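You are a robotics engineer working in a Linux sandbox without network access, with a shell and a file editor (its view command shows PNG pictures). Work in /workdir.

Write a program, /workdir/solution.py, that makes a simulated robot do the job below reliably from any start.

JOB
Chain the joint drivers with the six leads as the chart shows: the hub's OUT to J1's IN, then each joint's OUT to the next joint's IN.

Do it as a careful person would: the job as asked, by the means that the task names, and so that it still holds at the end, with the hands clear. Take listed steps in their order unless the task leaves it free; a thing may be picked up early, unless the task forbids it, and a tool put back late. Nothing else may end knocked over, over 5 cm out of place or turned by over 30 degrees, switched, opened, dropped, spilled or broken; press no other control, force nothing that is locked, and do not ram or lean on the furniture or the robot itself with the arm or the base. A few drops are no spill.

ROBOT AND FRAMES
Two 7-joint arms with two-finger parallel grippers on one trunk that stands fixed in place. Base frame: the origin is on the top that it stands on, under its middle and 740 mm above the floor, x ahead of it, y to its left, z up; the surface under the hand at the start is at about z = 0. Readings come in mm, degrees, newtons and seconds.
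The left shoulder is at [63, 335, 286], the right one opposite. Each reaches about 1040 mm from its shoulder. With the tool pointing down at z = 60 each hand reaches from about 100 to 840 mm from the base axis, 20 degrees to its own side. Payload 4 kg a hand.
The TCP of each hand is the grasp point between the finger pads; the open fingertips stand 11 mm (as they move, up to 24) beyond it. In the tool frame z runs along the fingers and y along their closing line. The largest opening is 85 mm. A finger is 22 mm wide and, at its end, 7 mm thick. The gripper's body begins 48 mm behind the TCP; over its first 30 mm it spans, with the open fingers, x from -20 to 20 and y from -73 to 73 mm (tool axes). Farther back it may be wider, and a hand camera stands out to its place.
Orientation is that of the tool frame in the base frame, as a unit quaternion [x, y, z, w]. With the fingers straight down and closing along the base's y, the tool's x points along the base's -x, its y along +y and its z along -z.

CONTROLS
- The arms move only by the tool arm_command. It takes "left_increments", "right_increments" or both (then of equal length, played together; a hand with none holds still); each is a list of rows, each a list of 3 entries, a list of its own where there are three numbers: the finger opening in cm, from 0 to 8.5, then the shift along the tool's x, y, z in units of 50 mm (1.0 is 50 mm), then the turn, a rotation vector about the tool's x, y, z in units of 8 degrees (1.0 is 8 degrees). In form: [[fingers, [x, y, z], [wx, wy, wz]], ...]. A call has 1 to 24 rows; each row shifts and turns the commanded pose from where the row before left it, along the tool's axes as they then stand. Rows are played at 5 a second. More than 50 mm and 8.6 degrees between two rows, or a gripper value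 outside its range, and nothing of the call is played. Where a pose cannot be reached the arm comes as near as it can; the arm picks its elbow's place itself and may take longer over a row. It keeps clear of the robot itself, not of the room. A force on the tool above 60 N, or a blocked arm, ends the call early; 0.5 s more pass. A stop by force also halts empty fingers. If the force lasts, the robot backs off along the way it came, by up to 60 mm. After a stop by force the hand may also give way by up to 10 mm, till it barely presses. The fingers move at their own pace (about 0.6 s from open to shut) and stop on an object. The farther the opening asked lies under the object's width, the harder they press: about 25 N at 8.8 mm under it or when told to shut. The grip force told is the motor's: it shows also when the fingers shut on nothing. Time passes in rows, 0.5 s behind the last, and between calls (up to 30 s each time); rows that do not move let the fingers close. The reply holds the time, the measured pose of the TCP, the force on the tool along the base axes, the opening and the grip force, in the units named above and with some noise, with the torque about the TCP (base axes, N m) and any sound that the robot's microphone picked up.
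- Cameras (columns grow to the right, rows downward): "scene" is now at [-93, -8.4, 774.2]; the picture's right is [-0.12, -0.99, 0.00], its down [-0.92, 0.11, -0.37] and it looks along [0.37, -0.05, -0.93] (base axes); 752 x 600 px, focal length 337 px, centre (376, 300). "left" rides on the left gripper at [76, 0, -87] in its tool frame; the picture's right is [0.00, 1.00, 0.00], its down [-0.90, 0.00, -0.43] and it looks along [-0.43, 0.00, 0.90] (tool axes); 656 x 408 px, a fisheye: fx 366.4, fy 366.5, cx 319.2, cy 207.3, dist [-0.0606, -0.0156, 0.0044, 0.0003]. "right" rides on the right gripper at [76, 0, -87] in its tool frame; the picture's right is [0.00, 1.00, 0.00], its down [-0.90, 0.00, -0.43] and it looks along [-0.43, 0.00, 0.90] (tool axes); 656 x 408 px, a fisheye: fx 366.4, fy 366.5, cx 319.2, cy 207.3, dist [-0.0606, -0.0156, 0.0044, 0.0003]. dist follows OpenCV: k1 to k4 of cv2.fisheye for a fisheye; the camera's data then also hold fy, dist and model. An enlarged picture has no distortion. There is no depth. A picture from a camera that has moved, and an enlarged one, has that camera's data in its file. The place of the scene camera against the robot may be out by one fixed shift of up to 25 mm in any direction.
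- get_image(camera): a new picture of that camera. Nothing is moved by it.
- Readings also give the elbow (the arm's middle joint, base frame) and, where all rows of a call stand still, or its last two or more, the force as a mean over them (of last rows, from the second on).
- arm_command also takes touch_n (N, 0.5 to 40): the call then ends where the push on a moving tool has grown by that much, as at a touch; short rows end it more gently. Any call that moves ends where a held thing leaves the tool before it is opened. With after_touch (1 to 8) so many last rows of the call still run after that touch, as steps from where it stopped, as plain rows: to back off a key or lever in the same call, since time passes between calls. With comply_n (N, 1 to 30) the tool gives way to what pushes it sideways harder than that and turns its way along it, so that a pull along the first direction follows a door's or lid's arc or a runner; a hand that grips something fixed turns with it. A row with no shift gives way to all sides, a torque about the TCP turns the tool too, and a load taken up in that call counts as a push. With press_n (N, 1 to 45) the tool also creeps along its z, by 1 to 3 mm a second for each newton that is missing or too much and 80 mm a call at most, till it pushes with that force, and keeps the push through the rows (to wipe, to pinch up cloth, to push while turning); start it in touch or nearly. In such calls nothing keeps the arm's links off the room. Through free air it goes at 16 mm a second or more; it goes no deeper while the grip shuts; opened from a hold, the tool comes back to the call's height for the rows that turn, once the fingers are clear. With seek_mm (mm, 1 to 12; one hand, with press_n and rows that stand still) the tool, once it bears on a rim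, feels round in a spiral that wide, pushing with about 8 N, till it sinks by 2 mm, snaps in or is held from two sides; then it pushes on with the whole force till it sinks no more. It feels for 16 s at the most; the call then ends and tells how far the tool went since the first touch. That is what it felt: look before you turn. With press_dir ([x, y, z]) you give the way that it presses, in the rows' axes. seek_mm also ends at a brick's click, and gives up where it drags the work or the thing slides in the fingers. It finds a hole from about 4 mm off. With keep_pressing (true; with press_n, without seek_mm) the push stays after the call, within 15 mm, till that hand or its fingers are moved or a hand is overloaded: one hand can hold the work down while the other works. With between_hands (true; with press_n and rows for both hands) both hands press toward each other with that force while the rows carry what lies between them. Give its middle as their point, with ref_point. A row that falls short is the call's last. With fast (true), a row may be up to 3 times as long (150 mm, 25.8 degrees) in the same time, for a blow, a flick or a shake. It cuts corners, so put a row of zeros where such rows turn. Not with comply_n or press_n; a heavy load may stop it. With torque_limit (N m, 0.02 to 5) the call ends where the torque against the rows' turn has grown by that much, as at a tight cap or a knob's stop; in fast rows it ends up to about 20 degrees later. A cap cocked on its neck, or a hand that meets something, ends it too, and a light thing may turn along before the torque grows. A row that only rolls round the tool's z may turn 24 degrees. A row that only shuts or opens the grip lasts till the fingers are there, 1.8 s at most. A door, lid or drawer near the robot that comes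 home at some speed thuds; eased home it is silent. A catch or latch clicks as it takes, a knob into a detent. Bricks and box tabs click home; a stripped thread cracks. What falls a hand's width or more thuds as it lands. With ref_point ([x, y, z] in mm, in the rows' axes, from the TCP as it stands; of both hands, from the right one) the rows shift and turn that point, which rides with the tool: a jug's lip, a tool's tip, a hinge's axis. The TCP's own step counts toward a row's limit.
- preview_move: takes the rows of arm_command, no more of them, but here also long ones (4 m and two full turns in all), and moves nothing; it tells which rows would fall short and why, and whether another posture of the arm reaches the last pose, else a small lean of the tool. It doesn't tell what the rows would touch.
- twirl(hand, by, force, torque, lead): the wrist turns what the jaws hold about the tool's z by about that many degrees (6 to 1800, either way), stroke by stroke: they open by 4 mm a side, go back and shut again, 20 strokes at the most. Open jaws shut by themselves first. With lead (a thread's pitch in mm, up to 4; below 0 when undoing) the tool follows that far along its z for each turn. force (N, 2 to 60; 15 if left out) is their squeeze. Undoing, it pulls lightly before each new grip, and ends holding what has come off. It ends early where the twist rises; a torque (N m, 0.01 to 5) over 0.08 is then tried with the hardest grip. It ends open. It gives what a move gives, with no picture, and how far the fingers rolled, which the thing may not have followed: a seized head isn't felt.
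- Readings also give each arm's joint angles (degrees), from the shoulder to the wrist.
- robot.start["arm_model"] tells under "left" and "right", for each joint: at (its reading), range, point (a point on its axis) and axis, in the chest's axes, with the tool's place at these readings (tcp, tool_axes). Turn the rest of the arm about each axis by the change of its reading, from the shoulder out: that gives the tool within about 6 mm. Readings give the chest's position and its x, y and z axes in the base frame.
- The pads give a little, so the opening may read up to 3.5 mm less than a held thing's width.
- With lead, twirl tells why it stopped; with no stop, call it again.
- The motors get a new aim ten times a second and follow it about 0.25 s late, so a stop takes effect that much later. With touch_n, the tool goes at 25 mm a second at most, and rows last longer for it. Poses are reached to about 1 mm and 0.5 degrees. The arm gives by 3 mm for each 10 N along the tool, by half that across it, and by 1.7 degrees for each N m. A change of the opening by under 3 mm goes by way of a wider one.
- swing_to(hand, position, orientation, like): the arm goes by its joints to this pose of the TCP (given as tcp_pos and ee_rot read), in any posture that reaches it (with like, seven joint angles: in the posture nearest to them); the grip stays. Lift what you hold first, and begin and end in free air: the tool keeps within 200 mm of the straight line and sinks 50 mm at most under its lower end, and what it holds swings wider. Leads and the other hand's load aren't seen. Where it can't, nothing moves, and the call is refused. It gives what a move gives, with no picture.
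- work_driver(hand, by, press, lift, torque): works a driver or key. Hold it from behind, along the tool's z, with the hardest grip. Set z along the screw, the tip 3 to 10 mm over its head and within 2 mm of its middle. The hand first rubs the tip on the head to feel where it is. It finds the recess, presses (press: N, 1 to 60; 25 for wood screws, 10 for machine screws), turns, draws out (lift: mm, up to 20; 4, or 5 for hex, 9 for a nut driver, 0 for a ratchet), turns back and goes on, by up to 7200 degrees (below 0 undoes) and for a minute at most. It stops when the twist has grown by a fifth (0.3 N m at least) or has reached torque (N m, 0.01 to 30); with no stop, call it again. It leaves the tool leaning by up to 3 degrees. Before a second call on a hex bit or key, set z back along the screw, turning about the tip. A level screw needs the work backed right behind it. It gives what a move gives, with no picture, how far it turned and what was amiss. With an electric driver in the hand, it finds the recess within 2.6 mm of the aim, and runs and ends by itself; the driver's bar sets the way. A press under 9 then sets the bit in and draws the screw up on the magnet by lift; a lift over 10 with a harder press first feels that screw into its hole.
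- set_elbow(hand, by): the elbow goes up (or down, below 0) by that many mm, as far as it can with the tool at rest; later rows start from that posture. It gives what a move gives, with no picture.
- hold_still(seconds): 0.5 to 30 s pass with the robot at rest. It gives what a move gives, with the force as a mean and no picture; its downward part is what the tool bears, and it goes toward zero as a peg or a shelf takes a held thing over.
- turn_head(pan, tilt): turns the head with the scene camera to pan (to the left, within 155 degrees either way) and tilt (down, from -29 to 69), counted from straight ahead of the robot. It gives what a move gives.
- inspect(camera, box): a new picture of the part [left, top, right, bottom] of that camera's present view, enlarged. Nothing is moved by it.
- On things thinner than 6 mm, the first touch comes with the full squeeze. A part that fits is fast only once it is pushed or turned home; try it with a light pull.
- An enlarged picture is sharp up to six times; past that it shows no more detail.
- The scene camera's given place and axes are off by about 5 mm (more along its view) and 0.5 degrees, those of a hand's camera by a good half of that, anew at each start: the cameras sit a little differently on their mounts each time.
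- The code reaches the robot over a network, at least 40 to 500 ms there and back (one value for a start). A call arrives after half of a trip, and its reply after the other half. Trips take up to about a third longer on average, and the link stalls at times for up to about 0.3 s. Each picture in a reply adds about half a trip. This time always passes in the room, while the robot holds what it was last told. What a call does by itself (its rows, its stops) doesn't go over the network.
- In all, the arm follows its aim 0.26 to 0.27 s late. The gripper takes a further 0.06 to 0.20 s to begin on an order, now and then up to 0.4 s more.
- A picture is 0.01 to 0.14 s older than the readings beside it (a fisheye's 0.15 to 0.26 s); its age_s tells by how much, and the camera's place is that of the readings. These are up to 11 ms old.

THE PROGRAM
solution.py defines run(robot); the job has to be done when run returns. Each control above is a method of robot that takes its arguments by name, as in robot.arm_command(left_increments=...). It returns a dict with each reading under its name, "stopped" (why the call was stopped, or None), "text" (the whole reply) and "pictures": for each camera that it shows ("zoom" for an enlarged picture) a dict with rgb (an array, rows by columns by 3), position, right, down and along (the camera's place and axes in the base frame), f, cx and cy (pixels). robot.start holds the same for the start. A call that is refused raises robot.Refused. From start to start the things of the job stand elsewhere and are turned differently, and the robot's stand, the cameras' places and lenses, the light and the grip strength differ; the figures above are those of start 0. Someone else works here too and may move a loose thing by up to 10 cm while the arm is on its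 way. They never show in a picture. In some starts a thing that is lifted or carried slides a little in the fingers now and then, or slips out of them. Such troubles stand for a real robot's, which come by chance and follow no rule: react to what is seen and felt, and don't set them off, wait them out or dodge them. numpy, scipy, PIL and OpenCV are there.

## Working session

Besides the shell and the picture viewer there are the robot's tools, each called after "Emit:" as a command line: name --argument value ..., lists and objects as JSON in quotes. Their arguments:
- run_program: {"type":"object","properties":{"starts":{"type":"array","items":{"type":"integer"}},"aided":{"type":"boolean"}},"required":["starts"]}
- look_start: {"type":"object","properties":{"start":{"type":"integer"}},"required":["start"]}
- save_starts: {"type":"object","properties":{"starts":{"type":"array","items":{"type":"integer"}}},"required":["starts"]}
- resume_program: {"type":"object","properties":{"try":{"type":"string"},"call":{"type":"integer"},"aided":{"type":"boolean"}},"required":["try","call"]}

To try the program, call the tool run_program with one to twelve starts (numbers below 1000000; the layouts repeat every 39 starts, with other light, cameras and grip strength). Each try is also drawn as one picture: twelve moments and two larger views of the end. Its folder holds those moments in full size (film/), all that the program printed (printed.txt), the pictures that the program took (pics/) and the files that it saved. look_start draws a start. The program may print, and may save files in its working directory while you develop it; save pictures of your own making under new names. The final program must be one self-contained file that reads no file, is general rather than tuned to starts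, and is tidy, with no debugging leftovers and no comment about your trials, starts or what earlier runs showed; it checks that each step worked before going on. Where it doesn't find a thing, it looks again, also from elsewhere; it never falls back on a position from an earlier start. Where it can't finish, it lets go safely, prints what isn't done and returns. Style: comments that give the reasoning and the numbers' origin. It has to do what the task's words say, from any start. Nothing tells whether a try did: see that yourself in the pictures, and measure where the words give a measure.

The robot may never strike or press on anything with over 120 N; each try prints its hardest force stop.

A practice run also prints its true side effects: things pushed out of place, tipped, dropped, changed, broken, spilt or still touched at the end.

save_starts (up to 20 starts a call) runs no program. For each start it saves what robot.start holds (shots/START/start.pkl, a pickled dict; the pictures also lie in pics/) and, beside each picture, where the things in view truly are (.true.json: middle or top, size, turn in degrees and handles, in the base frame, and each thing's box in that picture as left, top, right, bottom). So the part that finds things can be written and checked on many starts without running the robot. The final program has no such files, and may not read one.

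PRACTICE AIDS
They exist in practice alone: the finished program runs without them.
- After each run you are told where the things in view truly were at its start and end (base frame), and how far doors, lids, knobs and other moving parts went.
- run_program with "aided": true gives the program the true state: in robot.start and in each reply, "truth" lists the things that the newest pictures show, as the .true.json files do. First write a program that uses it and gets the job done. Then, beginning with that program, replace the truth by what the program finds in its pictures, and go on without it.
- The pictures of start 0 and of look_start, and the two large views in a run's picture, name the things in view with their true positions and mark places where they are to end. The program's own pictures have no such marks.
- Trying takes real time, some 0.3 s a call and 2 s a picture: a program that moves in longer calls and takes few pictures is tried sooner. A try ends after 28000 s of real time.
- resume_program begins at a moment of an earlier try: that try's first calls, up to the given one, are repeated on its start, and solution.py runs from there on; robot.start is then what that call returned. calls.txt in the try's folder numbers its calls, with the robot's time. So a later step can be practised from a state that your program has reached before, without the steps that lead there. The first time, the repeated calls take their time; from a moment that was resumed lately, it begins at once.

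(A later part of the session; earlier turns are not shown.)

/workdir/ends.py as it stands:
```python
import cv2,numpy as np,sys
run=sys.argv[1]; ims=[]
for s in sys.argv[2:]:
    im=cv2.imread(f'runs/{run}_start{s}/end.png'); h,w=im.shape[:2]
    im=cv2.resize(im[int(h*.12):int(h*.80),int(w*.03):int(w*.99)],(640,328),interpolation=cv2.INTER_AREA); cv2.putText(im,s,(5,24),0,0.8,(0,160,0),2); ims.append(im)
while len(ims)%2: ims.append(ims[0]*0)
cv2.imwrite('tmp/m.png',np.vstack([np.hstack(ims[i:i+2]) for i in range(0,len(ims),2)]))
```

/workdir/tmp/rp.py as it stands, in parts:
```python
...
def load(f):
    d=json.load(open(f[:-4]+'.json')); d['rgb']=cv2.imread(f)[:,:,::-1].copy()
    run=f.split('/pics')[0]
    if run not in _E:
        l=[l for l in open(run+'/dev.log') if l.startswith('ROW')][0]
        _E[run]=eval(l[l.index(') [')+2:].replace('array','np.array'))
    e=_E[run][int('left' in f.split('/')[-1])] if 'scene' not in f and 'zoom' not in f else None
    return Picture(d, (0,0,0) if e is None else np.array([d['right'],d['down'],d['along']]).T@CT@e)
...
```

```bash
cd /workdir && python3 ends.py 033 255 333 372 411 400 294 && cat sm.py && python3 sm.py 033_start400 | tail -120 | cut -c1-220
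```

```text
import sys,re
# one line per attempt
for run in sys.argv[1].split(','):
    lo=int(sys.argv[2]) if len(sys.argv)>2 else 0; hi=int(sys.argv[3]) if len(sys.argv)>3 else 999
    print('==',run); cur=None; out=[]; t=0; n=0
    for i,l in enumerate(open(f'runs/{run}/dev.log')):
        m=re.match(r'\s+#(\d+) t(\d+)',l)
        if m: n,t=m.groups()
        if l.startswith(('> plug_in','> start_over')): cur=[f'{len(out)} L{i+1} #{n} t{t}'+' START-OVER'*('over' in l)]; out.append(cur)
        if cur is None: continue
        if l.startswith('> pick'):
            m=re.search(r'M\((\S+) (\w)\w+ (\w+)\((\S+?)\.\d,(\S+?)\.\d,\d+,h(\S+?)\.\d,s(\S+?)\) \(\'(\w+)\', \'(\w)\w+\'\) G\((\S+), (\S+), (\w)\w+, (\w)\w+\)(\S*) (\w)',l); c,a,col,x,y,h,sc,b,p,bk,pi,rv,wd,ro,d=m.groups()
            cur.append(f'{a} {col}({x},{y},h{h},{sc}) {b}{p} c{c} g{bk}/{pi}{"R" if rv=="T" else ""}{"" if wd=="T" else "n"}{ro} {"dir" if d=="T" else "stg"}')
        if l.startswith(('< pick False','< pick None')): cur.append('MISS')
        if l.startswith('< pick M') and ')+' in l: cur.append('high'+re.search(r'\)(\+\S+)',l).group(1))
        if l.startswith('< pick M') and d=='T' and l.strip().endswith('False)'): cur.append('->stg')
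        if l.startswith('< ease_in'): cur.append('EASE' if 'True' in l else 'EASE-FAIL')
        if l.startswith('< look_closely None'): cur.append('NOTSEEN')
        if l.startswith('< slide_out'): m=re.search(r'\w+\((\S+?)\.\d,(\S+?)\.\d',l[18:]); cur.append(f'slide({m.group(1)},{m.group(2)})')
        if l.startswith('> put_down'): cur.append('ROLL' if 'roll' in l else 'put')
        if l.startswith('> fetch'): cur.append('FETCH')
        if 'leant' in l: cur.append(f'LEANT#{n}')
        if l.startswith('PRINT Stop') or 'Traceback' in l: cur.append(l.strip())
        if l.startswith('> push_home'): cur.append('PUSH')
        if l.startswith('< proud None'): cur.append('GONE')
        if l.startswith('< insert'): cur.append('in' if 'True' in l else 'NOT-IN')
        if 'heard: pop' in l: cur.append(f'POP#{n}')
        if 'left the tool' in l: cur.append(f'slip#{n}')
        if 'changed by as' in l: cur.append(f'touch#{n}')
        if 'passed its limit' in l: cur.append(f'FORCE#{n}')
        if 'seek_mm' in l: cur.append('seek')
        if re.search(r't\d+ swing',l): cur.append('~')
    for c in out[lo:hi]: print(' '.join(c))
== 033_start400
0 L50 #46 t72 r whi(73,121,h24,0.90) HUBO c1.5 g17/10 dir in
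1 L91 #71 t114 r whi(97,68,h-53,0.78) J1I c14.8 g55/0 stg slide(68,109)
2 L122 #89 t141 r whi(62,103,h-62,0.89) J1I c3.2 g24/0n dir touch#104 seek MISS
3 L155 #110 t189 r whi(63,87,h-69,0.86) J1I c3.7 g20/-10n dir slide(56,106) in
4 L201 #137 t231 r blu(153,28,h-18,0.78) J2I c17.9 g45/22n stg put
5 L235 #158 t260 r blu(179,100,h2,0.97) J2I c0.0 g14/0 dir in
6 L284 #190 t302 r blu(177,2,h-26,0.90) J1O c14.5 g14/0Rnr10 dir in
7 L331 #221 t354 r yel(181,-88,h-26,0.84) J2O c2.0 g20/10 dir in
8 L372 #246 t389 ~ ~ l yel(159,-136,h-51,0.82) J3I c0.0 g14/0 dir in
9 L416 #274 t441 l gre(100,-185,h-11,0.94) J4I c0.0 g14/0 dir in
10 L463 #305 t481 l gre(93,-241,h-67,0.91) J3O c1.0 g14/-10 dir in
11 L510 #336 t524 l pur(167,-340,h-11,0.88) J4O c12.5 g14/15R stg put touch#360
12 L549 #362 t564 l pur(159,-222,h7,0.93) J4O c1.5 g17/10 dir EASE in
13 L609 #403 t620 l pur(133,-305,h-63,0.84) J5I c16.8 g75/-10 stg slide(123,-288)
14 L648 #429 t651 l pur(123,-287,h-60,0.89) J5I c16.2 g45/-20 stg put
15 L688 #455 t690 l pur(115,-227,h-51,0.89) J5I c8.0 g14/0 stg put
16 L731 #484 t727 l pur(99,-217,h-57,0.88) J5I c8.0 g14/0 stg put
17 L773 #512 t763 l pur(79,-203,h-63,0.89) J5I c8.0 g14/0 stg put
18 L811 #536 t796 l pur(137,-191,h-29,0.93) J5I c3.0 g14/0R dir in
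19 L855 #563 t844 ~ ~ r red(126,201,h0,0.92) J5O c11.5 g20/-10n stg FETCH touch#600
20 L907 #602 t929 r red(188,208,h-4,0.82) J5O c14.8 g55/0 stg slide(176,224)
21 L950 #631 t964 r red(178,218,h-5,0.88) J5O c9.7 g24/0 stg FETCH
22 L1008 #675 t1052 ~ ~ l red(121,-233,h14,0.63) J5O c13.0 g-12/10 stg put
23 L1052 #705 t1103 l red(74,-195,h51,0.82) J5O c16.9 g55/22 stg slide(54,-198)
24 L1088 #727 t1132 l red(51,-174,h71,0.84) J5O c4.5 g14/0Rn dir ROLL
25 L1131 #756 t1183 l red(121,-210,h6,0.86) J5O c14.4 g-12/10 stg put touch#774
26 L1165 #776 t1217 ~ ~ ~ ~ NOTSEEN
27 L1234 #836 t1259 ~ ~ ~ ~ ~ ~ ~ ~ l red(53,-241,h-172,0.53) J5O c18.4 g75/0 stg touch#973 MISS
28 L1386 #977 t1356 l red(155,-195,h20,0.91) J5O c4.5 g14/0Rn dir touch#1001 high+2.4 FETCH in
29 L1453 #1025 t1453
30 L1490 #1028 t1455 START-OVER POP#1065 FETCH in
31 L1533 #1091 t1538 ~ ~ ~ ~ NOTSEEN
32 L1583 #1133 t1583 ~ ~ ~ ~ ~ ~ ~ ~ ~ ~ ~ ~ NOTSEEN ~ ~ ~ ~ ~ ~ r red(-72,-350,h-161,0.89) J6I c28.7 g-12/22Rnr10 stg MISS
33 L1970 #1509 t1796 ~ ~ ~ ~ ~ ~ ~ ~ ~ ~ NOTSEEN
34 L2128 #1658 t1903 ~ ~ ~ ~ ~ ~ ~ ~ NOTSEEN ~ ~ ~ ~ ~ ~ r red(-62,-358,h-154,0.53) J6I c42.5 g3/30Rnr10 stg put touch#1995
35 L2480 #1997 t2081 START-OVER ~ ~ POP#2014 FETCH in
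36 L2530 #2036 t2177 l red(114,-219,h-91,0.87) J6I c1.5 g14/0n dir PRINT Stopped: dev time limit ~
```

View /workdir/tmp/m.png

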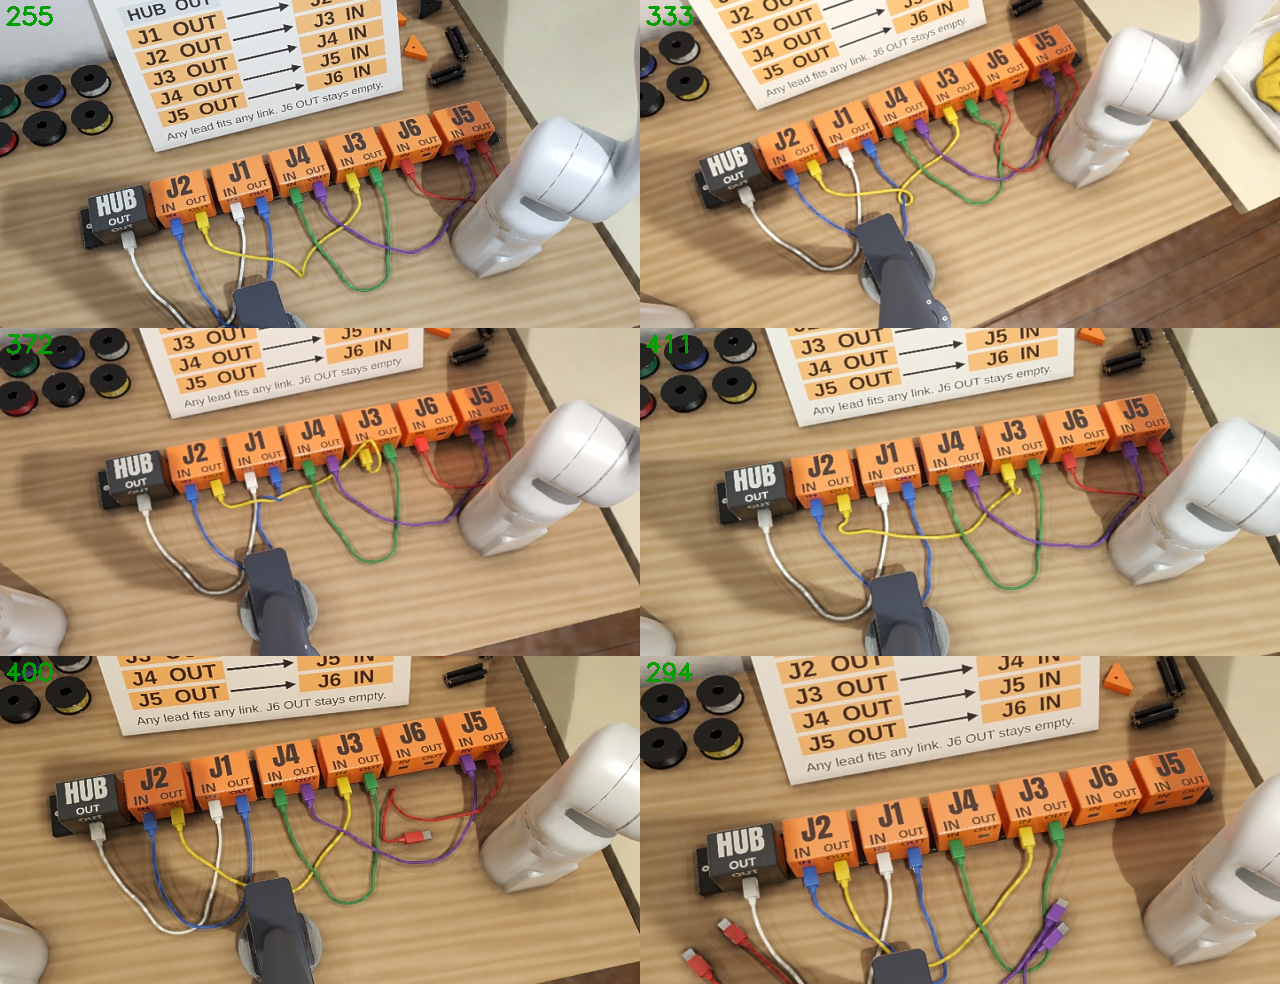

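```bash
cd /workdir && cat mo.py; sed -n 1450,1600p runs/033_start400/dev.log | cut -c1-200 | grep -v preview | head -110
```

```text
import sys,cv2,numpy as np,glob,re
# mo.py RUN n n n ... : montage of the pictures taken at these dev.log call numbers (nearest later picture)
run=sys.argv[1]
log=[int(m.group(1)) for m in re.finditer(r'#(\d+) (?:get_image|inspect)',open(f'runs/{run}/dev.log').read())]
pics=[f for f in sorted(glob.glob(f'runs/{run}/pics/*.png'),key=lambda f:int(f.split('/')[-1].split('_')[0])) if not f.split('/')[-1].startswith('000')]
ims=[]
for n in map(int,sys.argv[2:]):
    i=next(i for i,k in enumerate(log) if k>=n)
    im=cv2.resize(cv2.imread(pics[i]),(656,408),interpolation=cv2.INTER_AREA); cv2.putText(im,f'#{log[i]}',(5,400),0,0.7,(0,255,0),2); ims.append(im); print(log[i],pics[i])
if len(ims)%2: ims.append(ims[0]*0)
cv2.imwrite('tmp/m.png',np.vstack([np.hstack(ims[i:i+2]) for i in range(0,len(ims),2)]))
> proud _ [J5 OUT] red 
< proud 1.0
< plug_in None
> plug_in [[J5 OUT] [J6 IN]] 
> locate red 
   #1028 t1455 arm_c l  [ 160.1 -123.1  215.2] F [ 0.  -0.2  1. ] w 85.0 q [ 50  32 -29  86   1  68 103]  
   #1029 get_image {'camera': 'left'}
< locate [[red(-20.6,-369.4,7,h28.0,s0.88)] _]
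> plan [[C:red(-20.6,-369.4,7,h28.0,s0.88) [J6 IN] 0.0]] 
> start_over [[J5 OUT] [J6 IN]] 
> take_hold [J5 OUT] 0.0 right 
   #1061 t1467 arm_c l  [ 198.8 -320.8  129.4] F [0.1 0.5 0.1] w 22.3 q [ 85  58  19  46 -15  77 -58]  
   #1062 t1469 arm_c l  [ 201.1 -338.7  122. ] F [-0.4  1.1 -0.5] w 22.3 q [ 84  63  21  37 -18  82 -72]  
   #1063 t1472 arm_c l {'touch_n': 6} [ 200.9 -337.7   62.1] F [-0.2  0.  -0.4] w 22.3 q [ 85  66  22  42 -21  75 -70]  
   #1064 t1474 arm_c l  [ 201.8 -336.4   62.9] F [0.6 2.1 0.4] w 15.3 q [ 85  66  22  42 -20  75 -70]  
< take_hold G(14, 0, True, False)
   #1065 t1476 arm_c l  [ 185.3 -337.8   62.2] F [ 0.7 -0.7 -0.9] w 15.3 q [ 86  65  22  44 -20  74 -71]  heard: pop
> fetch M(0.0 left red(197.7,-337.1,40,h0.1,s1.00) ('J5', 'OUT') G(14, 0, True, False) True) [[J5 OUT] [J6 IN]] 
   #1067 t1482 arm_c l {'touch_n': 7} [ 184.3 -299.4  169.2] F [-0.1  0.2 -0.7] w 15.3 q [ 87  53  22  50 -18  80 -70]  
   #1068 t1488 arm_c l {'touch_n': 7} [ 182.6 -246.   275.2] F [ 1.   0.5 -0.2] w 14.8 q [ 88  42  23  53 -15  88 -70]  
   #1069 t1493 arm_c l {'touch_n': 7} [ 182.2 -194.2  381.2] F [ 0.3  0.5 -1.1] w 14.8 q [ 88  34  25  48 -13 100 -69]  
   #1070 t1496 arm_c l {'touch_n': 7} [ 182.1 -170.7  428.1] F [ 0.  -0.8 -0.4] w 14.8 q [ 87  31  25  43 -13 108 -69]  
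   #1071 t1497 arm_c l  [ 182.  -170.8  427.8] F [-0.2 -0.2 -0.1] w 14.8 q [ 87  31  25  44 -13 108 -69]  
   #1072 t1498 arm_c l {'touch_n': 7} [ 186.2 -169.7  432.2] F [ 0.5  0.8 -0.9] w 14.8 q [ 86  31  25  43 -13 108 -68]  
   #1073 t1500 arm_c l  [ 139.4 -220.1  432.4] F [ 0.1  0.2 -0.4] w 14.8 q [ 88  40  23  26 -16 115 -76]  
   #1074 t1503 arm_c l  [ 139.5 -220.3  432.6] F [0.4 0.  0.3] w 14.8 q [ 88  40  23  26 -16 115 -76]  
   #1075 t1508 arm_c l  [ 166.  -222.3  162.1] F [-0.5  0.5 -0.5] w 14.8 q [ 92  42  23  75 -17  66 -67]  
   #1076 t1510 arm_c l  [ 183.5 -221.6   95.5] F [0.2 0.  0.6] w 14.8 q [ 89  47  22  78 -18  58 -64]  
< fetch M(0.0 left red(197.7,-221.1,72,h0.1,s1.00) ('J5', 'OUT') G(14, 0, True, False) True)
   #1077 t1513 arm_c l  [ 184.7 -336.9   96.5] F [ 0.4 -0.7 -1.1] w 14.8 q [ 86  62  21  43 -19  77 -71]  
   #1078 t1513 arm_c l  [ 184.6 -336.8   96.4] F [ 0.3 -0.2 -0.3] w 14.8 q [ 86  62  21  43 -19  77 -71]  
   #1079 t1514 arm_c l  [ 183.3 -337.9   94. ] F [-0.4  1.  -0.8] w 14.8 q [ 86  63  21  42 -19  77 -72]  
   #1080 t1517 arm_c l {'touch_n': 7} [ 182.4 -336.6   61.9] F [-0.3  0.3  0.4] w 14.8 q [ 86  64  20  45 -19  73 -71]  
> insert G(14, 0, True, False) [J5 OUT] 
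   #1081 t1518 arm_c l  [ 182.5 -336.9   62.4] F [-0.1 -0.1 -0.5] w 14.8 q [ 86  64  20  45 -19  73 -71]  
   #1082 t1521 arm_c l {'press_n': 22} [ 202.7 -336.5   63.2] F [-21.1   7.3   5. ] w 15.2 q [ 83  66  19  41 -20  76 -69]  heard: snap
   #1083 t1522 arm_c l {'press_n': 1.5} [ 202.  -336.3   62.6] F [-3.7  3.   1.7] w 15.2 q [ 84  65  20  42 -19  75 -70]  
< insert True
   #1084 t1524 arm_c l  [ 202.1 -336.3   62.7] F [ 0.8 -0.5  0.2] w 21.6 q [ 84  65  20  42 -19  75 -70]  
   #1085 t1528 arm_c l {'touch_n': 5} [ 202.8 -337.1  121.7] F [ 0.  -0.4 -0.2] w 21.6 q [ 83  63  20  37 -18  82 -71]  
   #1088 t1533 arm_c l  [ 241.1 -171.3  169.5] F [ 0.2 -0.4 -0.2] w 84.7 q [ 64  38 -10  80   8  63  48]  
   #1089 t1536 arm_c l  [ 211.9 -279.2  152.8] F [-0.9 -0.4 -0.1] w 84.7 q [ 67  53 -22  55  18  75  94]  
   #1090 t1537 arm_c l  [ 212.2 -279.   153.1] F [ 0.1 -0.2  0.2] w 84.7 q [ 67  53 -22  55  18  75  94]  
   #1091 t1538 arm_c l  [ 214.4 -278.6  155.2] F [ 0.3 -0.1 -0.7] w 84.7 q [ 67  53 -22  55  18  75  94]  
   #1092 get_image {'camera': 'left'}
> proud _ [J5 OUT] red 
< proud 1.0
< start_over None
> plug_in [[J5 OUT] [J6 IN]] 
> locate red 
   #1094 t1540 arm_c l  [ 161.3 -125.4  218.1] F [-1.3 -0.9 -0.5] w 84.7 q [ 47  34 -34  85   4  69 101]  
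   #1095 t1541 arm_c l  [ 161.3 -125.7  217.8] F [-0.2 -0.1  0.1] w 84.7 q [ 48  34 -34  85   4  69 101]  
   #1096 t1542 arm_c l  [ 160.3 -121.7  216.6] F [-0.6  0.2  0.5] w 84.7 q [ 47  33 -34  86   4  69 101]  
   #1097 get_image {'camera': 'left'}
   #1099 t1545 arm_c l  [ 210.8 -180.9  232.7] F [0.5 0.1 0. ] w 84.7 q [ 59  36 -26  73  16  74  94]  
   #1100 t1546 arm_c l  [ 210.8 -180.7  233. ] F [-0.5  0.6  0.9] w 84.7 q [ 59  36 -26  73  16  74  94]  
   #1101 t1547 arm_c l  [ 210.5 -182.9  232.5] F [-0.1  0.8 -0.2] w 84.7 q [ 59  36 -26  73  16  74  95]  
   #1102 get_image {'camera': 'left'}
   #1104 t1550 arm_c l  [163.9 -62.8 204.9] F [-0.7  0.7  0.7] w 84.7 q [ 30  39 -40  92  -8  72 118]  
   #1105 get_image {'camera': 'left'}
< locate [[red(-73.1,-353.3,7,h-160.0,s0.85)] _]
> plan [[C:red(-73.1,-353.3,7,h-160.0,s0.85) [J6 IN] 0.0]] 
   #1111 t1555 arm_c l  [231.1 -23.1 380.1] F [0.3 1.2 0.7] w 84.7 q [ 35  14 -39  80   8  89 108]  
   #1112 t1559 swing l  [330.  600.2 379.9] F [-0.2 -0.2 -0.2] w 84.7 q [-43   9   2  83   0  88 136]  
   #1113 t1565 swing r  [229.8   0.3 339.9] F [0.3 0.6 1.3] w 21.9 q [ 57   9  -7  91   1  80 116]  
< plan [M(15.0 right red(-73.1,-353.3,7,h-160.0,s0.85) ('J6', 'IN') G(14, 40, True, True) False) []]
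> look_closely red(-73.1,-353.3,7,h-160.0,s0.85) 
   #1127 t1568 arm_c r  [230.4  -5.2 379.9] F [ 0.5 -0.1 -0.4] w 21.9 q [ 56   7  -7  85   1  88 117]  
   #1128 t1573 swing r  [ 330.3 -600.5  379.8] F [-1.1 -0.1  1.2] w 21.9 q [-44   9   2  83   0  88 136]  
   #1129 t1579 swing l  [230.4  -0.6 339.6] F [ 1.  -0.2  0.3] w 84.7 q [ 59   9  -4  91   1  80 116]  
   #1131 t1582 arm_c l  [ 176.2 -251.8  143.9] F [-1.5  0.2  0.2] w 84.7 q [ 68  50  -8  61  -9  74 110]  
   #1132 t1582 arm_c l  [ 176.4 -251.7  144.4] F [0.3 0.6 0. ] w 84.7 q [ 68  50  -8  61  -9  73 110]  
   #1133 t1583 arm_c l  [ 178.4 -254.   143.6] F [ 0.3 -1.   0. ] w 84.7 q [ 68  51  -8  60  -9  74 110]  
   #1134 get_image {'camera': 'left'}
< look_closely None
< plug_in None
> plug_in [[J5 OUT] [J6 IN]] 
> locate red 
   #1136 t1585 arm_c l  [ 193.  -260.4  223.5] F [ 0.1 -0.1  0.1] w 84.7 q [ 67  49  -9  49  -8  87 108]  
   #1137 t1586 arm_c l  [ 192.6 -260.5  223. ] F [-0.6 -0.9  0.7] w 84.7 q [ 67  49  -9  49  -8  87 108]  
   #1138 t1587 arm_c l  [ 189.9 -258.   224.1] F [-1.4  0.4  0. ] w 84.7 q [ 67  48  -8  50  -8  86 108]  
   #1139 get_image {'camera': 'left'}
   #1141 t1590 arm_c l  [ 219.6 -295.9  241.2] F [-0.7 -0.9 -1.2] w 84.7 q [ 75  52  -2  36   2  91 104]  
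   #1142 t1590 arm_c l  [ 219.6 -295.8  241.4] F [-0.4  0.2 -0.5] w 84.7 q [ 75  52  -2  37   2  91 104]  
   #1143 t1592 arm_c l  [ 221.9 -295.4  240.8] F [-0.3  0.6 -0.1] w 84.7 q [ 75  52  -2  37   2  91 104]  
   #1144 get_image {'camera': 'left'}
   #1146 t1594 arm_c l  [ 162.5 -291.9  205.7] F [ 0.3 -0.3 -0.6] w 84.7 q [ 62  62 -15  34 -20  97 109]  
   #1147 get_image {'camera': 'left'}
   #1149 t1597 arm_c l  [ 180.3 -249.9  220.7] F [ 0.   0.2 -0.5] w 84.7 q [ 67  47  -9  54  -8  84 108]  
   #1150 get_image {'camera': 'left'}
```

```bash
cd /workdir && ls runs/033_start400/pics/*.png | wc -l; ls runs/033_start400/pics/*.png | tail -62 | xargs -n1 basename | tr '\n' ' '; grep -n "get_image\|inspect\|^> plug_in\|^> start_over\|< locate" runs/033_start400/dev.log | awk 'BEGIN{k=0} /get_image|inspect/{k++; printf "%d ", k; next} {print "\n" substr($0,1,150)}' | tail -48
```

```text
117
1738_left.png 1743_left.png 1748_left.png 176_right.png 1900_left.png 194_right.png 199_right.png 2107_left.png 2112_left.png 2118_left.png 2131_zoom.png 224_right.png 227_right.png 232_right.png 258_right.png 261_right.png 267_right.png 284_right.png 290_right.png 297_left.png 315_left.png 320_left.png 326_left.png 347_left.png 353_left.png 359_left.png 380_left.png 385_left.png 390_left.png 415_left.png 423_left.png 450_left.png 455_left.png 462_left.png 481_left.png 486_left.png 508_left.png 515_left.png 539_left.png 545_left.png 566_left.png 572_left.png 591_left.png 595_left.png 616_left.png 627_right.png 632_right.png 659_right.png 664_right.png 691_right.png 698_right.png 740_left.png 747_left.png 766_left.png 772_left.png 791_left.png 798_left.png 821_left.png 826_left.png 841_left.png 897_left.png 900_left.png 1088:> plug_in [[J5 OUT] [J6 IN]] 
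71 
1096:< locate [[red(50.2,-175.5,7,h71.0,s0.86) red(154.5,-241.2,7,h0.0,s0.78)] _]
72 
1131:> plug_in [[J5 OUT] [J6 IN]] 
73 
1140:< locate [[red(122.7,-243.2,7,h-26.0,s0.88) red(121.4,-211.4,7,h6.0,s0.88)] _]
74 
1165:> plug_in [[J5 OUT] [J6 IN]] 
75 
1173:< locate [[red(31.0,-241.2,7,h-180.0,s0.68) red(-22.0,-243.2,7,h-180.0,s0.63)] _]
76 
1234:> plug_in [[J5 OUT] [J6 IN]] 
77 
1239:< locate [[red(34.1,-243.8,7,h-172.5,s0.67) red(49.9,-242.8,7,h-171.0,s0.65)] _]
78 
1386:> plug_in [[J5 OUT] [J6 IN]] 
79 
1396:< locate [[red(156.5,-239.2,7,h-23.0,s0.93) red(155.0,-195.5,7,h20.0,s0.91)] _]
80 81 
1453:> plug_in [[J5 OUT] [J6 IN]] 
82 
1458:< locate [[red(-20.6,-369.4,7,h28.0,s0.88)] _]

1490:> start_over [[J5 OUT] [J6 IN]] 
83 
1533:> plug_in [[J5 OUT] [J6 IN]] 
84 85 86 
1548:< locate [[red(-73.1,-353.3,7,h-160.0,s0.85)] _]
87 
1583:> plug_in [[J5 OUT] [J6 IN]] 
88 89 90 91 92 93 94 95 96 97 
1634:< locate [[red(-72.0,-350.6,7,h-161.5,s0.89)] _]
98 
1970:> plug_in [[J5 OUT] [J6 IN]] 
99 100 101 102 103 
1998:< locate [[red(-61.6,-357.7,7,h-154.0,s0.58)] _]
104 
2128:> plug_in [[J5 OUT] [J6 IN]] 
105 106 107 108 109 
2151:< locate [[red(-62.2,-358.8,7,h-154.0,s0.53)] _]
110 
2480:> start_over [[J5 OUT] [J6 IN]] 
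111 
2530:> plug_in [[J5 OUT] [J6 IN]] 
112 
2537:< locate [[red(114.2,-219.0,7,h-92.5,s0.85)] _]
113 
```

```bash
cd /workdir && python3 mo.py 033_start400 777 837 978 1029 1097 1105
```

```text
782 runs/033_start400/pics/841_left.png
837 runs/033_start400/pics/897_left.png
985 runs/033_start400/pics/1046_left.png
1029 runs/033_start400/pics/1091_left.png
1097 runs/033_start400/pics/1160_left.png
1105 runs/033_start400/pics/1168_left.png
```

View /workdir/tmp/m.png

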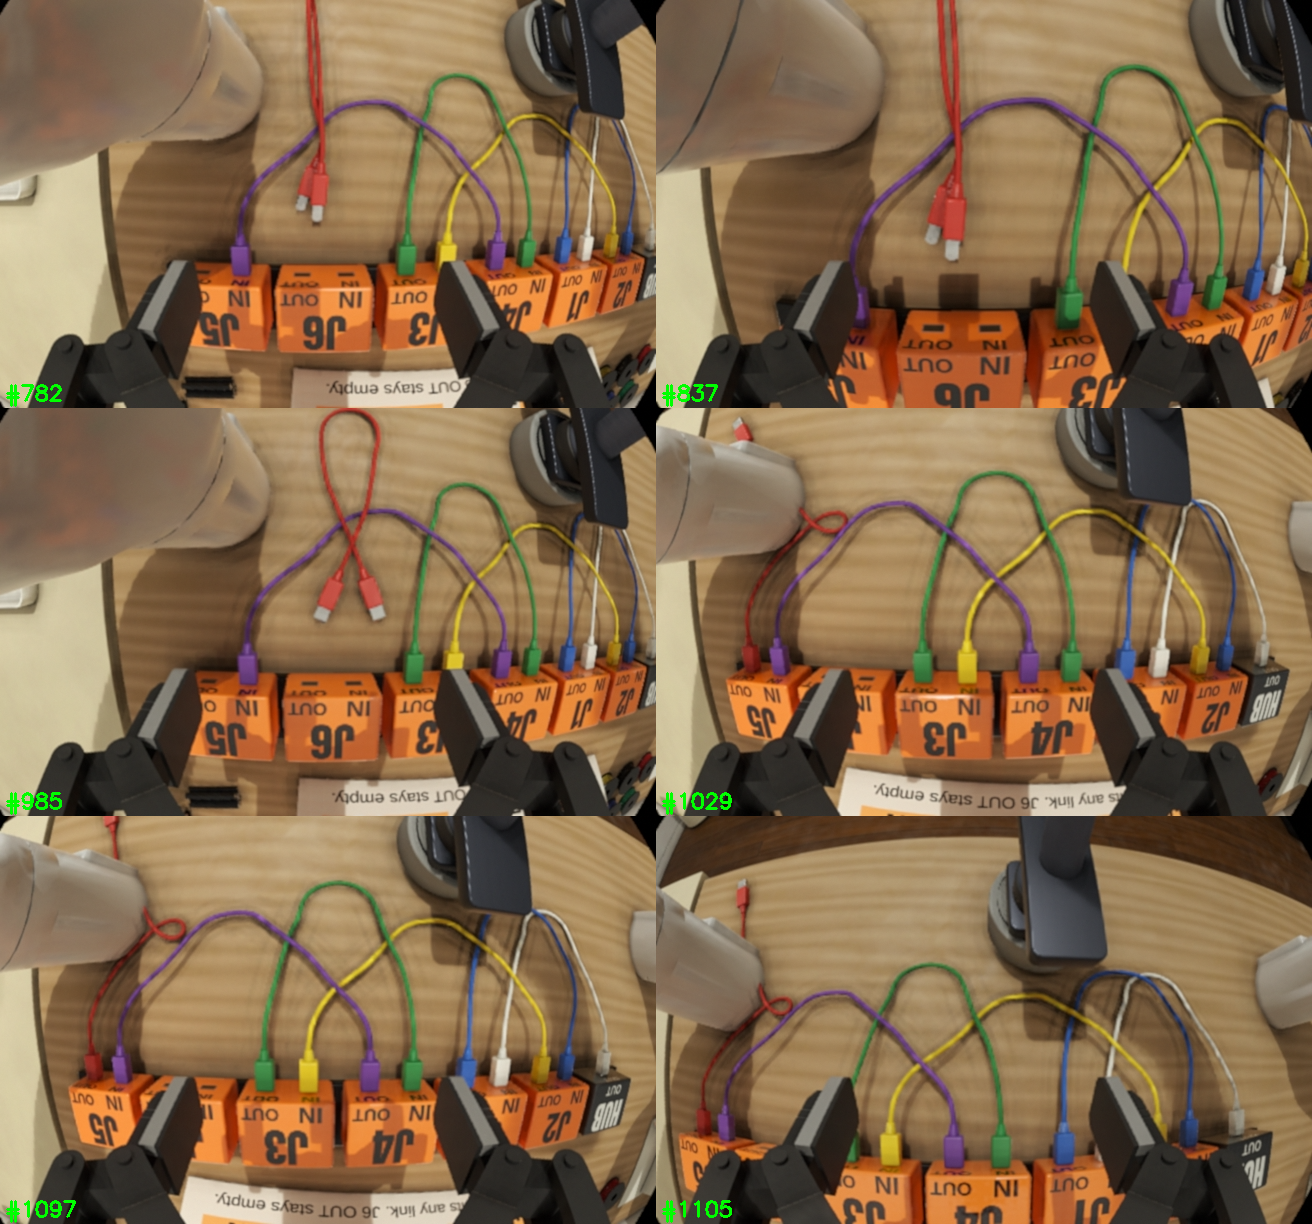

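```bash
cd /workdir && python3 sm.py 030_start99,033_start255,033_start333,033_start372,033_start411 | grep -E "==|red|pur|START" | cut -c1-150; python3 - <<'EOF'
import cv2,glob,numpy as np
ims=[]
for r in ['030_start99','033_start255','033_start333','033_start372','033_start411','033_start425']:
    fs=sorted([f for f in glob.glob(f'/workdir/runs/{r}/pics/*.png') if 'left' in f],key=lambda f:int(f.split('/')[-1].split('_')[0]))
    import json
    # the last picture taken near y=-280
    c=[f for f in fs if json.load(open(f[:-4]+'.json'))['position'][1]<-250]
    im=cv2.imread(c[-1]); cv2.putText(im,r,(5,400),0,0.7,(0,255,0),2); ims.append(im)
cv2.imwrite('/workdir/tmp/m.png',np.vstack([np.hstack(ims[i:i+2]) for i in (0,2,4)]))
EOF
```

```text
== 030_start99
15 L801 #571 t742 ~ ~ ~ ~ ~ ~ r pur(178,-390,h-11,0.92) J4O c21.7 g14/22nr10 stg put
16 L860 #617 t830 ~ ~ ~ ~ r pur(182,-400,h-6,0.93) J4O c20.2 g85/40 stg touch#640 MISS
17 L899 #644 t887 ~ ~ l pur(181,-399,h-6,0.90) J4O c23.5 g14/10Rnr-10 stg put touch#678
18 L949 #680 t952 l pur(169,-231,h23,0.92) J4O c3.5 g20/10n dir in
19 L1013 #727 t1014 ~ ~ ~ ~ ~ ~ r pur(220,-460,h-76,0.52) J5I c23.0 g14/30 stg put
21 L1093 #789 t1134 START-OVER ~ ~ POP#803 FETCH in
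22 L1141 #827 t1217 ~ ~ l pur(109,-117,h56,0.90) J5I c11.0 g17/-10n stg slide(92,-127) ROLL
23 L1194 #865 t1281 l pur(144,-172,h-12,0.52) J5I c15.9 g45/0n stg MISS
24 L1230 #889 t1311 l pur(145,-172,h-13,0.52) J5I c16.2 g65/10 stg slide(129,-160)
25 L1267 #912 t1340 l pur(100,-107,h50,0.75) J5I c15.8 g45/0n stg slide(105,-126)
26 L1302 #933 t1368 l pur(103,-120,h52,0.86) J5I c14.2 g45/0 stg slide(116,-134)
27 L1338 #955 t1397 START-OVER ~ ~ POP#969 FETCH in
28 L1389 #995 t1481 ~ ~ l pur(103,-142,h-53,0.75) J5I c20.2 g75/-20n stg MISS
29 L1425 #1020 t1523 l pur(121,-124,h-2,0.70) J5I c40.0 g14/0R dir slide(101,-124) in
30 L1484 #1060 t1586 ~ ~ r red(169,185,h36,0.89) J5O c11.5 g14/-20n stg put
31 L1527 #1090 t1638 r red(160,181,h11,0.87) J5O c3.9 g24/22 dir FETCH in ~ ~
32 L1608 #1152 t1749 l red(119,-248,h72,0.87) J6I c17.5 g24/22Rn dir in ~
== 033_start255
12 L606 #427 t606 START-OVER POP#436 FETCH in
23 L1154 #812 t1084 l pur(176,-390,h-10,0.92) J4O c16.0 g17/10Rnr-10 dir FETCH seek in
24 L1222 #862 t1177 l pur(81,-111,h-2,0.97) J5I c16.2 g55/15 stg slide(21,-147)
26 L1279 #897 t1214 NOTSEEN l pur(-6,-192,h-69,0.74) J5I c12.3 g14/0R dir in
27 L1328 #930 t1263 ~ ~ r red(169,184,h36,0.91) J5O c11.5 g14/-20n stg put
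28 L1372 #961 t1314 r red(161,179,h11,0.91) J5O c3.9 g24/22 dir FETCH in ~ ~
29 L1452 #1022 t1421 l red(92,-247,h98,0.82) J6I c45.2 g14/22R stg slide(125,-236) put
30 L1523 #1078 t1465 l red(127,-236,h89,0.87) J6I c3.9 g24/22 dir EASE in ~
== 033_start333
14 L726 #512 t708 l pur(178,-391,h-10,0.92) J4O c16.0 g17/10Rnr-10 dir FETCH seek EASE in
15 L792 #558 t812 l pur(77,-113,h-14,0.93) J5I c15.8 g45/15 stg MISS
16 L817 #572 t833 l pur(75,-114,h-15,0.93) J5I c18.4 g65/22 stg slide(27,-129)
18 L871 #603 t872 NOTSEEN l pur(-12,-189,h-80,0.60) J5I c18.5 g45/10 stg MISS
19 L898 #619 t896 NOTSEEN l pur(-11,-194,h-80,0.68) J5I c13.5 g3/0n stg put
20 L933 #640 t929 l pur(119,-179,h-9,0.88) J5I c4.5 g14/0Rn dir in
21 L980 #670 t984 ~ ~ r red(170,185,h36,0.89) J5O c11.5 g14/-20n stg put
22 L1019 #696 t1035 r red(161,180,h10,0.88) J5O c3.9 g24/22 dir FETCH in ~ ~
23 L1087 #745 t1140 l red(95,-253,h109,0.91) J6I c48.5 g-12/15R stg slide(138,-229)
24 L1122 #767 t1175 l red(86,-256,h123,0.79) J6I c36.4 g-12/22Rn stg put
25 L1182 #813 t1218 l red(83,-258,h123,0.79) J6I c35.1 g-12/22Rn stg put
26 L1245 #862 t1266 START-OVER ~ ~ POP#877 FETCH in ~ ~
27 L1302 #908 t1376 l red(209,-239,h14,0.83) J6I c15.2 g45/10 stg MISS
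28 L1335 #930 t1407 l red(209,-239,h15,0.85) J6I c18.4 g65/22 stg slide(189,-237)
29 L1371 #952 t1440 l red(204,-236,h14,0.84) J6I c20.8 g85/30n stg slide(185,-232)
30 L1404 #971 t1470 l red(205,-236,h7,0.76) J6I c18.2 g55/15 stg slide(185,-231)
31 L1438 #991 t1499 l red(204,-227,h1,0.56) J6I c15.8 g45/0n stg put
32 L1481 #1020 t1538 START-OVER ~ ~ POP#1036 FETCH in ~ ~
33 L1542 #1070 t1652 l red(204,-224,h18,0.74) J6I c15.8 g55/10 stg slide(187,-214)
35 L1599 #1105 t1696 NOTSEEN l red(204,-207,h14,0.58) J6I c19.2 g95/15 stg slide(201,-187)
36 L1640 #1133 t1733 l red(207,-194,h13,0.77) J6I c17.8 g95/10 stg slide(198,-144)
37 L1671 #1150 t1759 l red(207,-146,h23,0.90) J6I c32.8 g75/10n stg slide(217,-195)
38 L1702 #1167 t1788 START-OVER ~ ~ POP#1182 FETCH in ~ ~
39 L1762 #1216 t1903 l red(208,-240,h0,0.86) J6I c23.8 g95/15Rn stg slide(163,-187)
40 L1805 #1246 t1948 l red(174,-196,h-2,0.93) J6I c3.5 g20/10n dir in ~
== 033_start372
18 L864 #574 t878 l pur(177,-390,h-10,0.91) J4O c16.6 g17/10Rnr-10 dir FETCH seek EASE in
19 L927 #617 t979 l pur(82,-110,h0,0.96) J5I c16.2 g55/15 stg slide(26,-151)
20 L960 #637 t1007 l pur(11,-218,h-63,0.75) J5I c8.0 g14/0 stg put
21 L995 #658 t1041 l pur(138,-189,h-6,0.95) J5I c4.5 g14/0Rn dir in
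22 L1044 #690 t1097 ~ ~ r red(182,198,h32,0.88) J5O c14.8 g55/0 stg slide(162,194)
23 L1085 #718 t1145 r red(160,195,h37,0.85) J5O c3.9 g24/22 dir FETCH in ~ ~
24 L1152 #766 t1248 l red(91,-227,h98,0.79) J6I c42.2 g14/22 stg slide(111,-230) put
25 L1200 #799 t1289 l red(134,-217,h91,0.89) J6I c3.2 g24/15 dir slide(161,-240) EASE in ~
== 033_start411
16 L719 #492 t736 START-OVER ~ ~ POP#505 FETCH in
21 L1025 #723 t1017 l pur(176,-390,h-10,0.92) J4O c16.0 g17/10Rnr-10 dir FETCH seek in
22 L1083 #763 t1103 l pur(83,-109,h-3,0.96) J5I c16.2 g55/15 stg slide(24,-146)
24 L1134 #792 t1135 NOTSEEN l pur(-3,-190,h-66,0.79) J5I c11.3 g14/0R dir in
25 L1178 #820 t1180 ~ ~ r red(171,186,h37,0.88) J5O c12.0 g17/-20n stg put
26 L1226 #855 t1234 r red(160,181,h11,0.86) J5O c3.9 g24/22 dir FETCH seek EASE in ~ ~
27 L1312 #920 t1354 l red(94,-218,h98,0.85) J6I c37.0 g45/22Rn stg MISS
28 L1345 #942 t1378 l red(93,-218,h97,0.83) J6I c42.2 g14/22 stg slide(128,-223) put
29 L1404 #985 t1419 l red(124,-226,h57,0.90) J6I c4.8 g17/10R dir in ~
```

View /workdir/tmp/m.png

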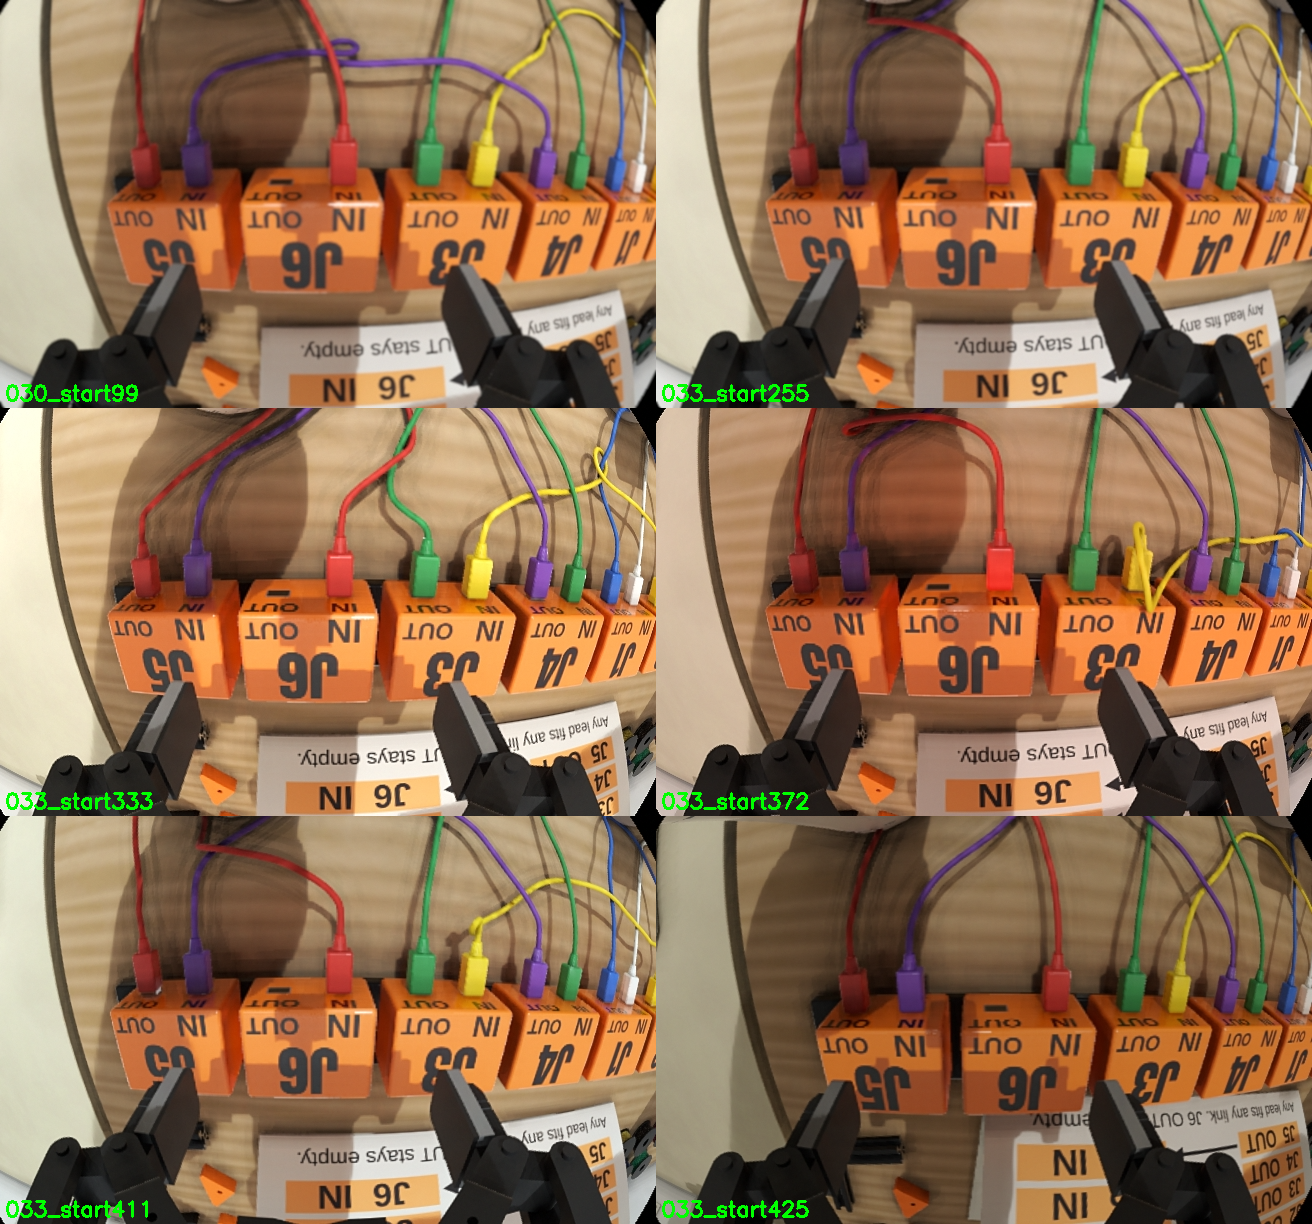

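```bash
cd /workdir && tail -12 runs/033_start372/calls.txt | cut -c1-200; grep ROW runs/033_start372/dev.log; tail -22 runs/033_start372/dev.log | cut -c1-170; python3 mo.py 033_start372 767 800; cp tmp/m.png tmp/m1.png;  python3 mo.py 033_start255 1023 1079; python3 -c "
import cv2,numpy as np
cv2.imwrite('/workdir/tmp/m.png',np.vstack([cv2.imread('/workdir/tmp/m1.png'),cv2.imread('/workdir/tmp/m.png')]))"
```

```text
860 1365.0 s get_image
861 1365.5 s preview_move
862 1367.5 s arm_command
863 1368.4 s arm_command
864 1368.6 s get_image
865 1370.3 s arm_command
866 1373.8 s arm_command
867 1376.1 s arm_command
868 1377.0 s arm_command
869 1378.1 s arm_command
870 1382.9 s swing_to
871 1383.1 s inspect
ROW Row([ 216.4 -110.2    0. ],0.02) [array([ 2.3, -0.5, -2.1]), array([-1.2, -2.3,  0.6])]
   #859 t1365 arm_c l  [206.5  43.8 149.4] F [-1.3 -0.6  0.2] w 84.8 q [ 54  16 -11 122   4  42 113]  
   #860 get_image {'camera': 'left'}
> proud _ [J1 IN] white 
< proud 0.5
> proud _ [J2 OUT] yellow 
< proud 1.5
> proud _ [J2 IN] blue 
< proud 1.0
   #861 preview l every row is in reach
   #862 t1368 arm_c l  [205.7 198.6 148.5] F [0.3 0.2 0.7] w 84.8 q [ 36   1  -6 141   0  38 138]  
   #863 t1368 arm_c l  [205.8 198.3 148.4] F [ 0.3 -0.2 -1.3] w 84.8 q [ 36   1  -6 141   0  38 138]  
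   #864 get_image {'camera': 'left'}
> proud _ [HUB OUT] white 
< proud 0.5
   #865 t1370 arm_c l  [205.8 198.3 148.4] F [1.7 0.1 0.3] w 84.8 q [ 36   1  -6 141   0  38 138]  
   #866 t1374 arm_c l {'touch_n': 5} [206.7 197.3 209.4] F [-0.2  0.3  0.5] w 84.8 q [ 35  -8  -6 133  -1  54 139]  
   #867 t1376 arm_c l  [333.4  78.2 379.3] F [ 0.2 -0.8  0.4] w 84.8 q [ 37   8  -7  84   1  88 136]  
   #868 t1377 arm_c l  [333.3  78.3 379.6] F [-0.3 -1.   0.8] w 84.8 q [ 37   8  -7  84   1  88 136]  
   #869 t1378 arm_c l  [331.2  77.7 379.4] F [-0.4  0.3  0. ] w 84.8 q [ 37   8  -7  84   1  88 136]  
   #870 t1383 swing l  [330.2 600.1 380.4] F [-0.6  0.5 -0.5] w 84.8 q [-46   9  -1  83   0  88 135]  
PRINT The chain is complete.
ROW Row([ 216.4 -110.2    0. ],0.02) [array([ 2.3, -0.5, -2.1]), array([-1.2, -2.3,  0.6])]
767 runs/033_start372/pics/826_left.png
807 runs/033_start372/pics/867_left.png
1023 runs/033_start255/pics/1084_left.png
1086 runs/033_start255/pics/1147_left.png
```

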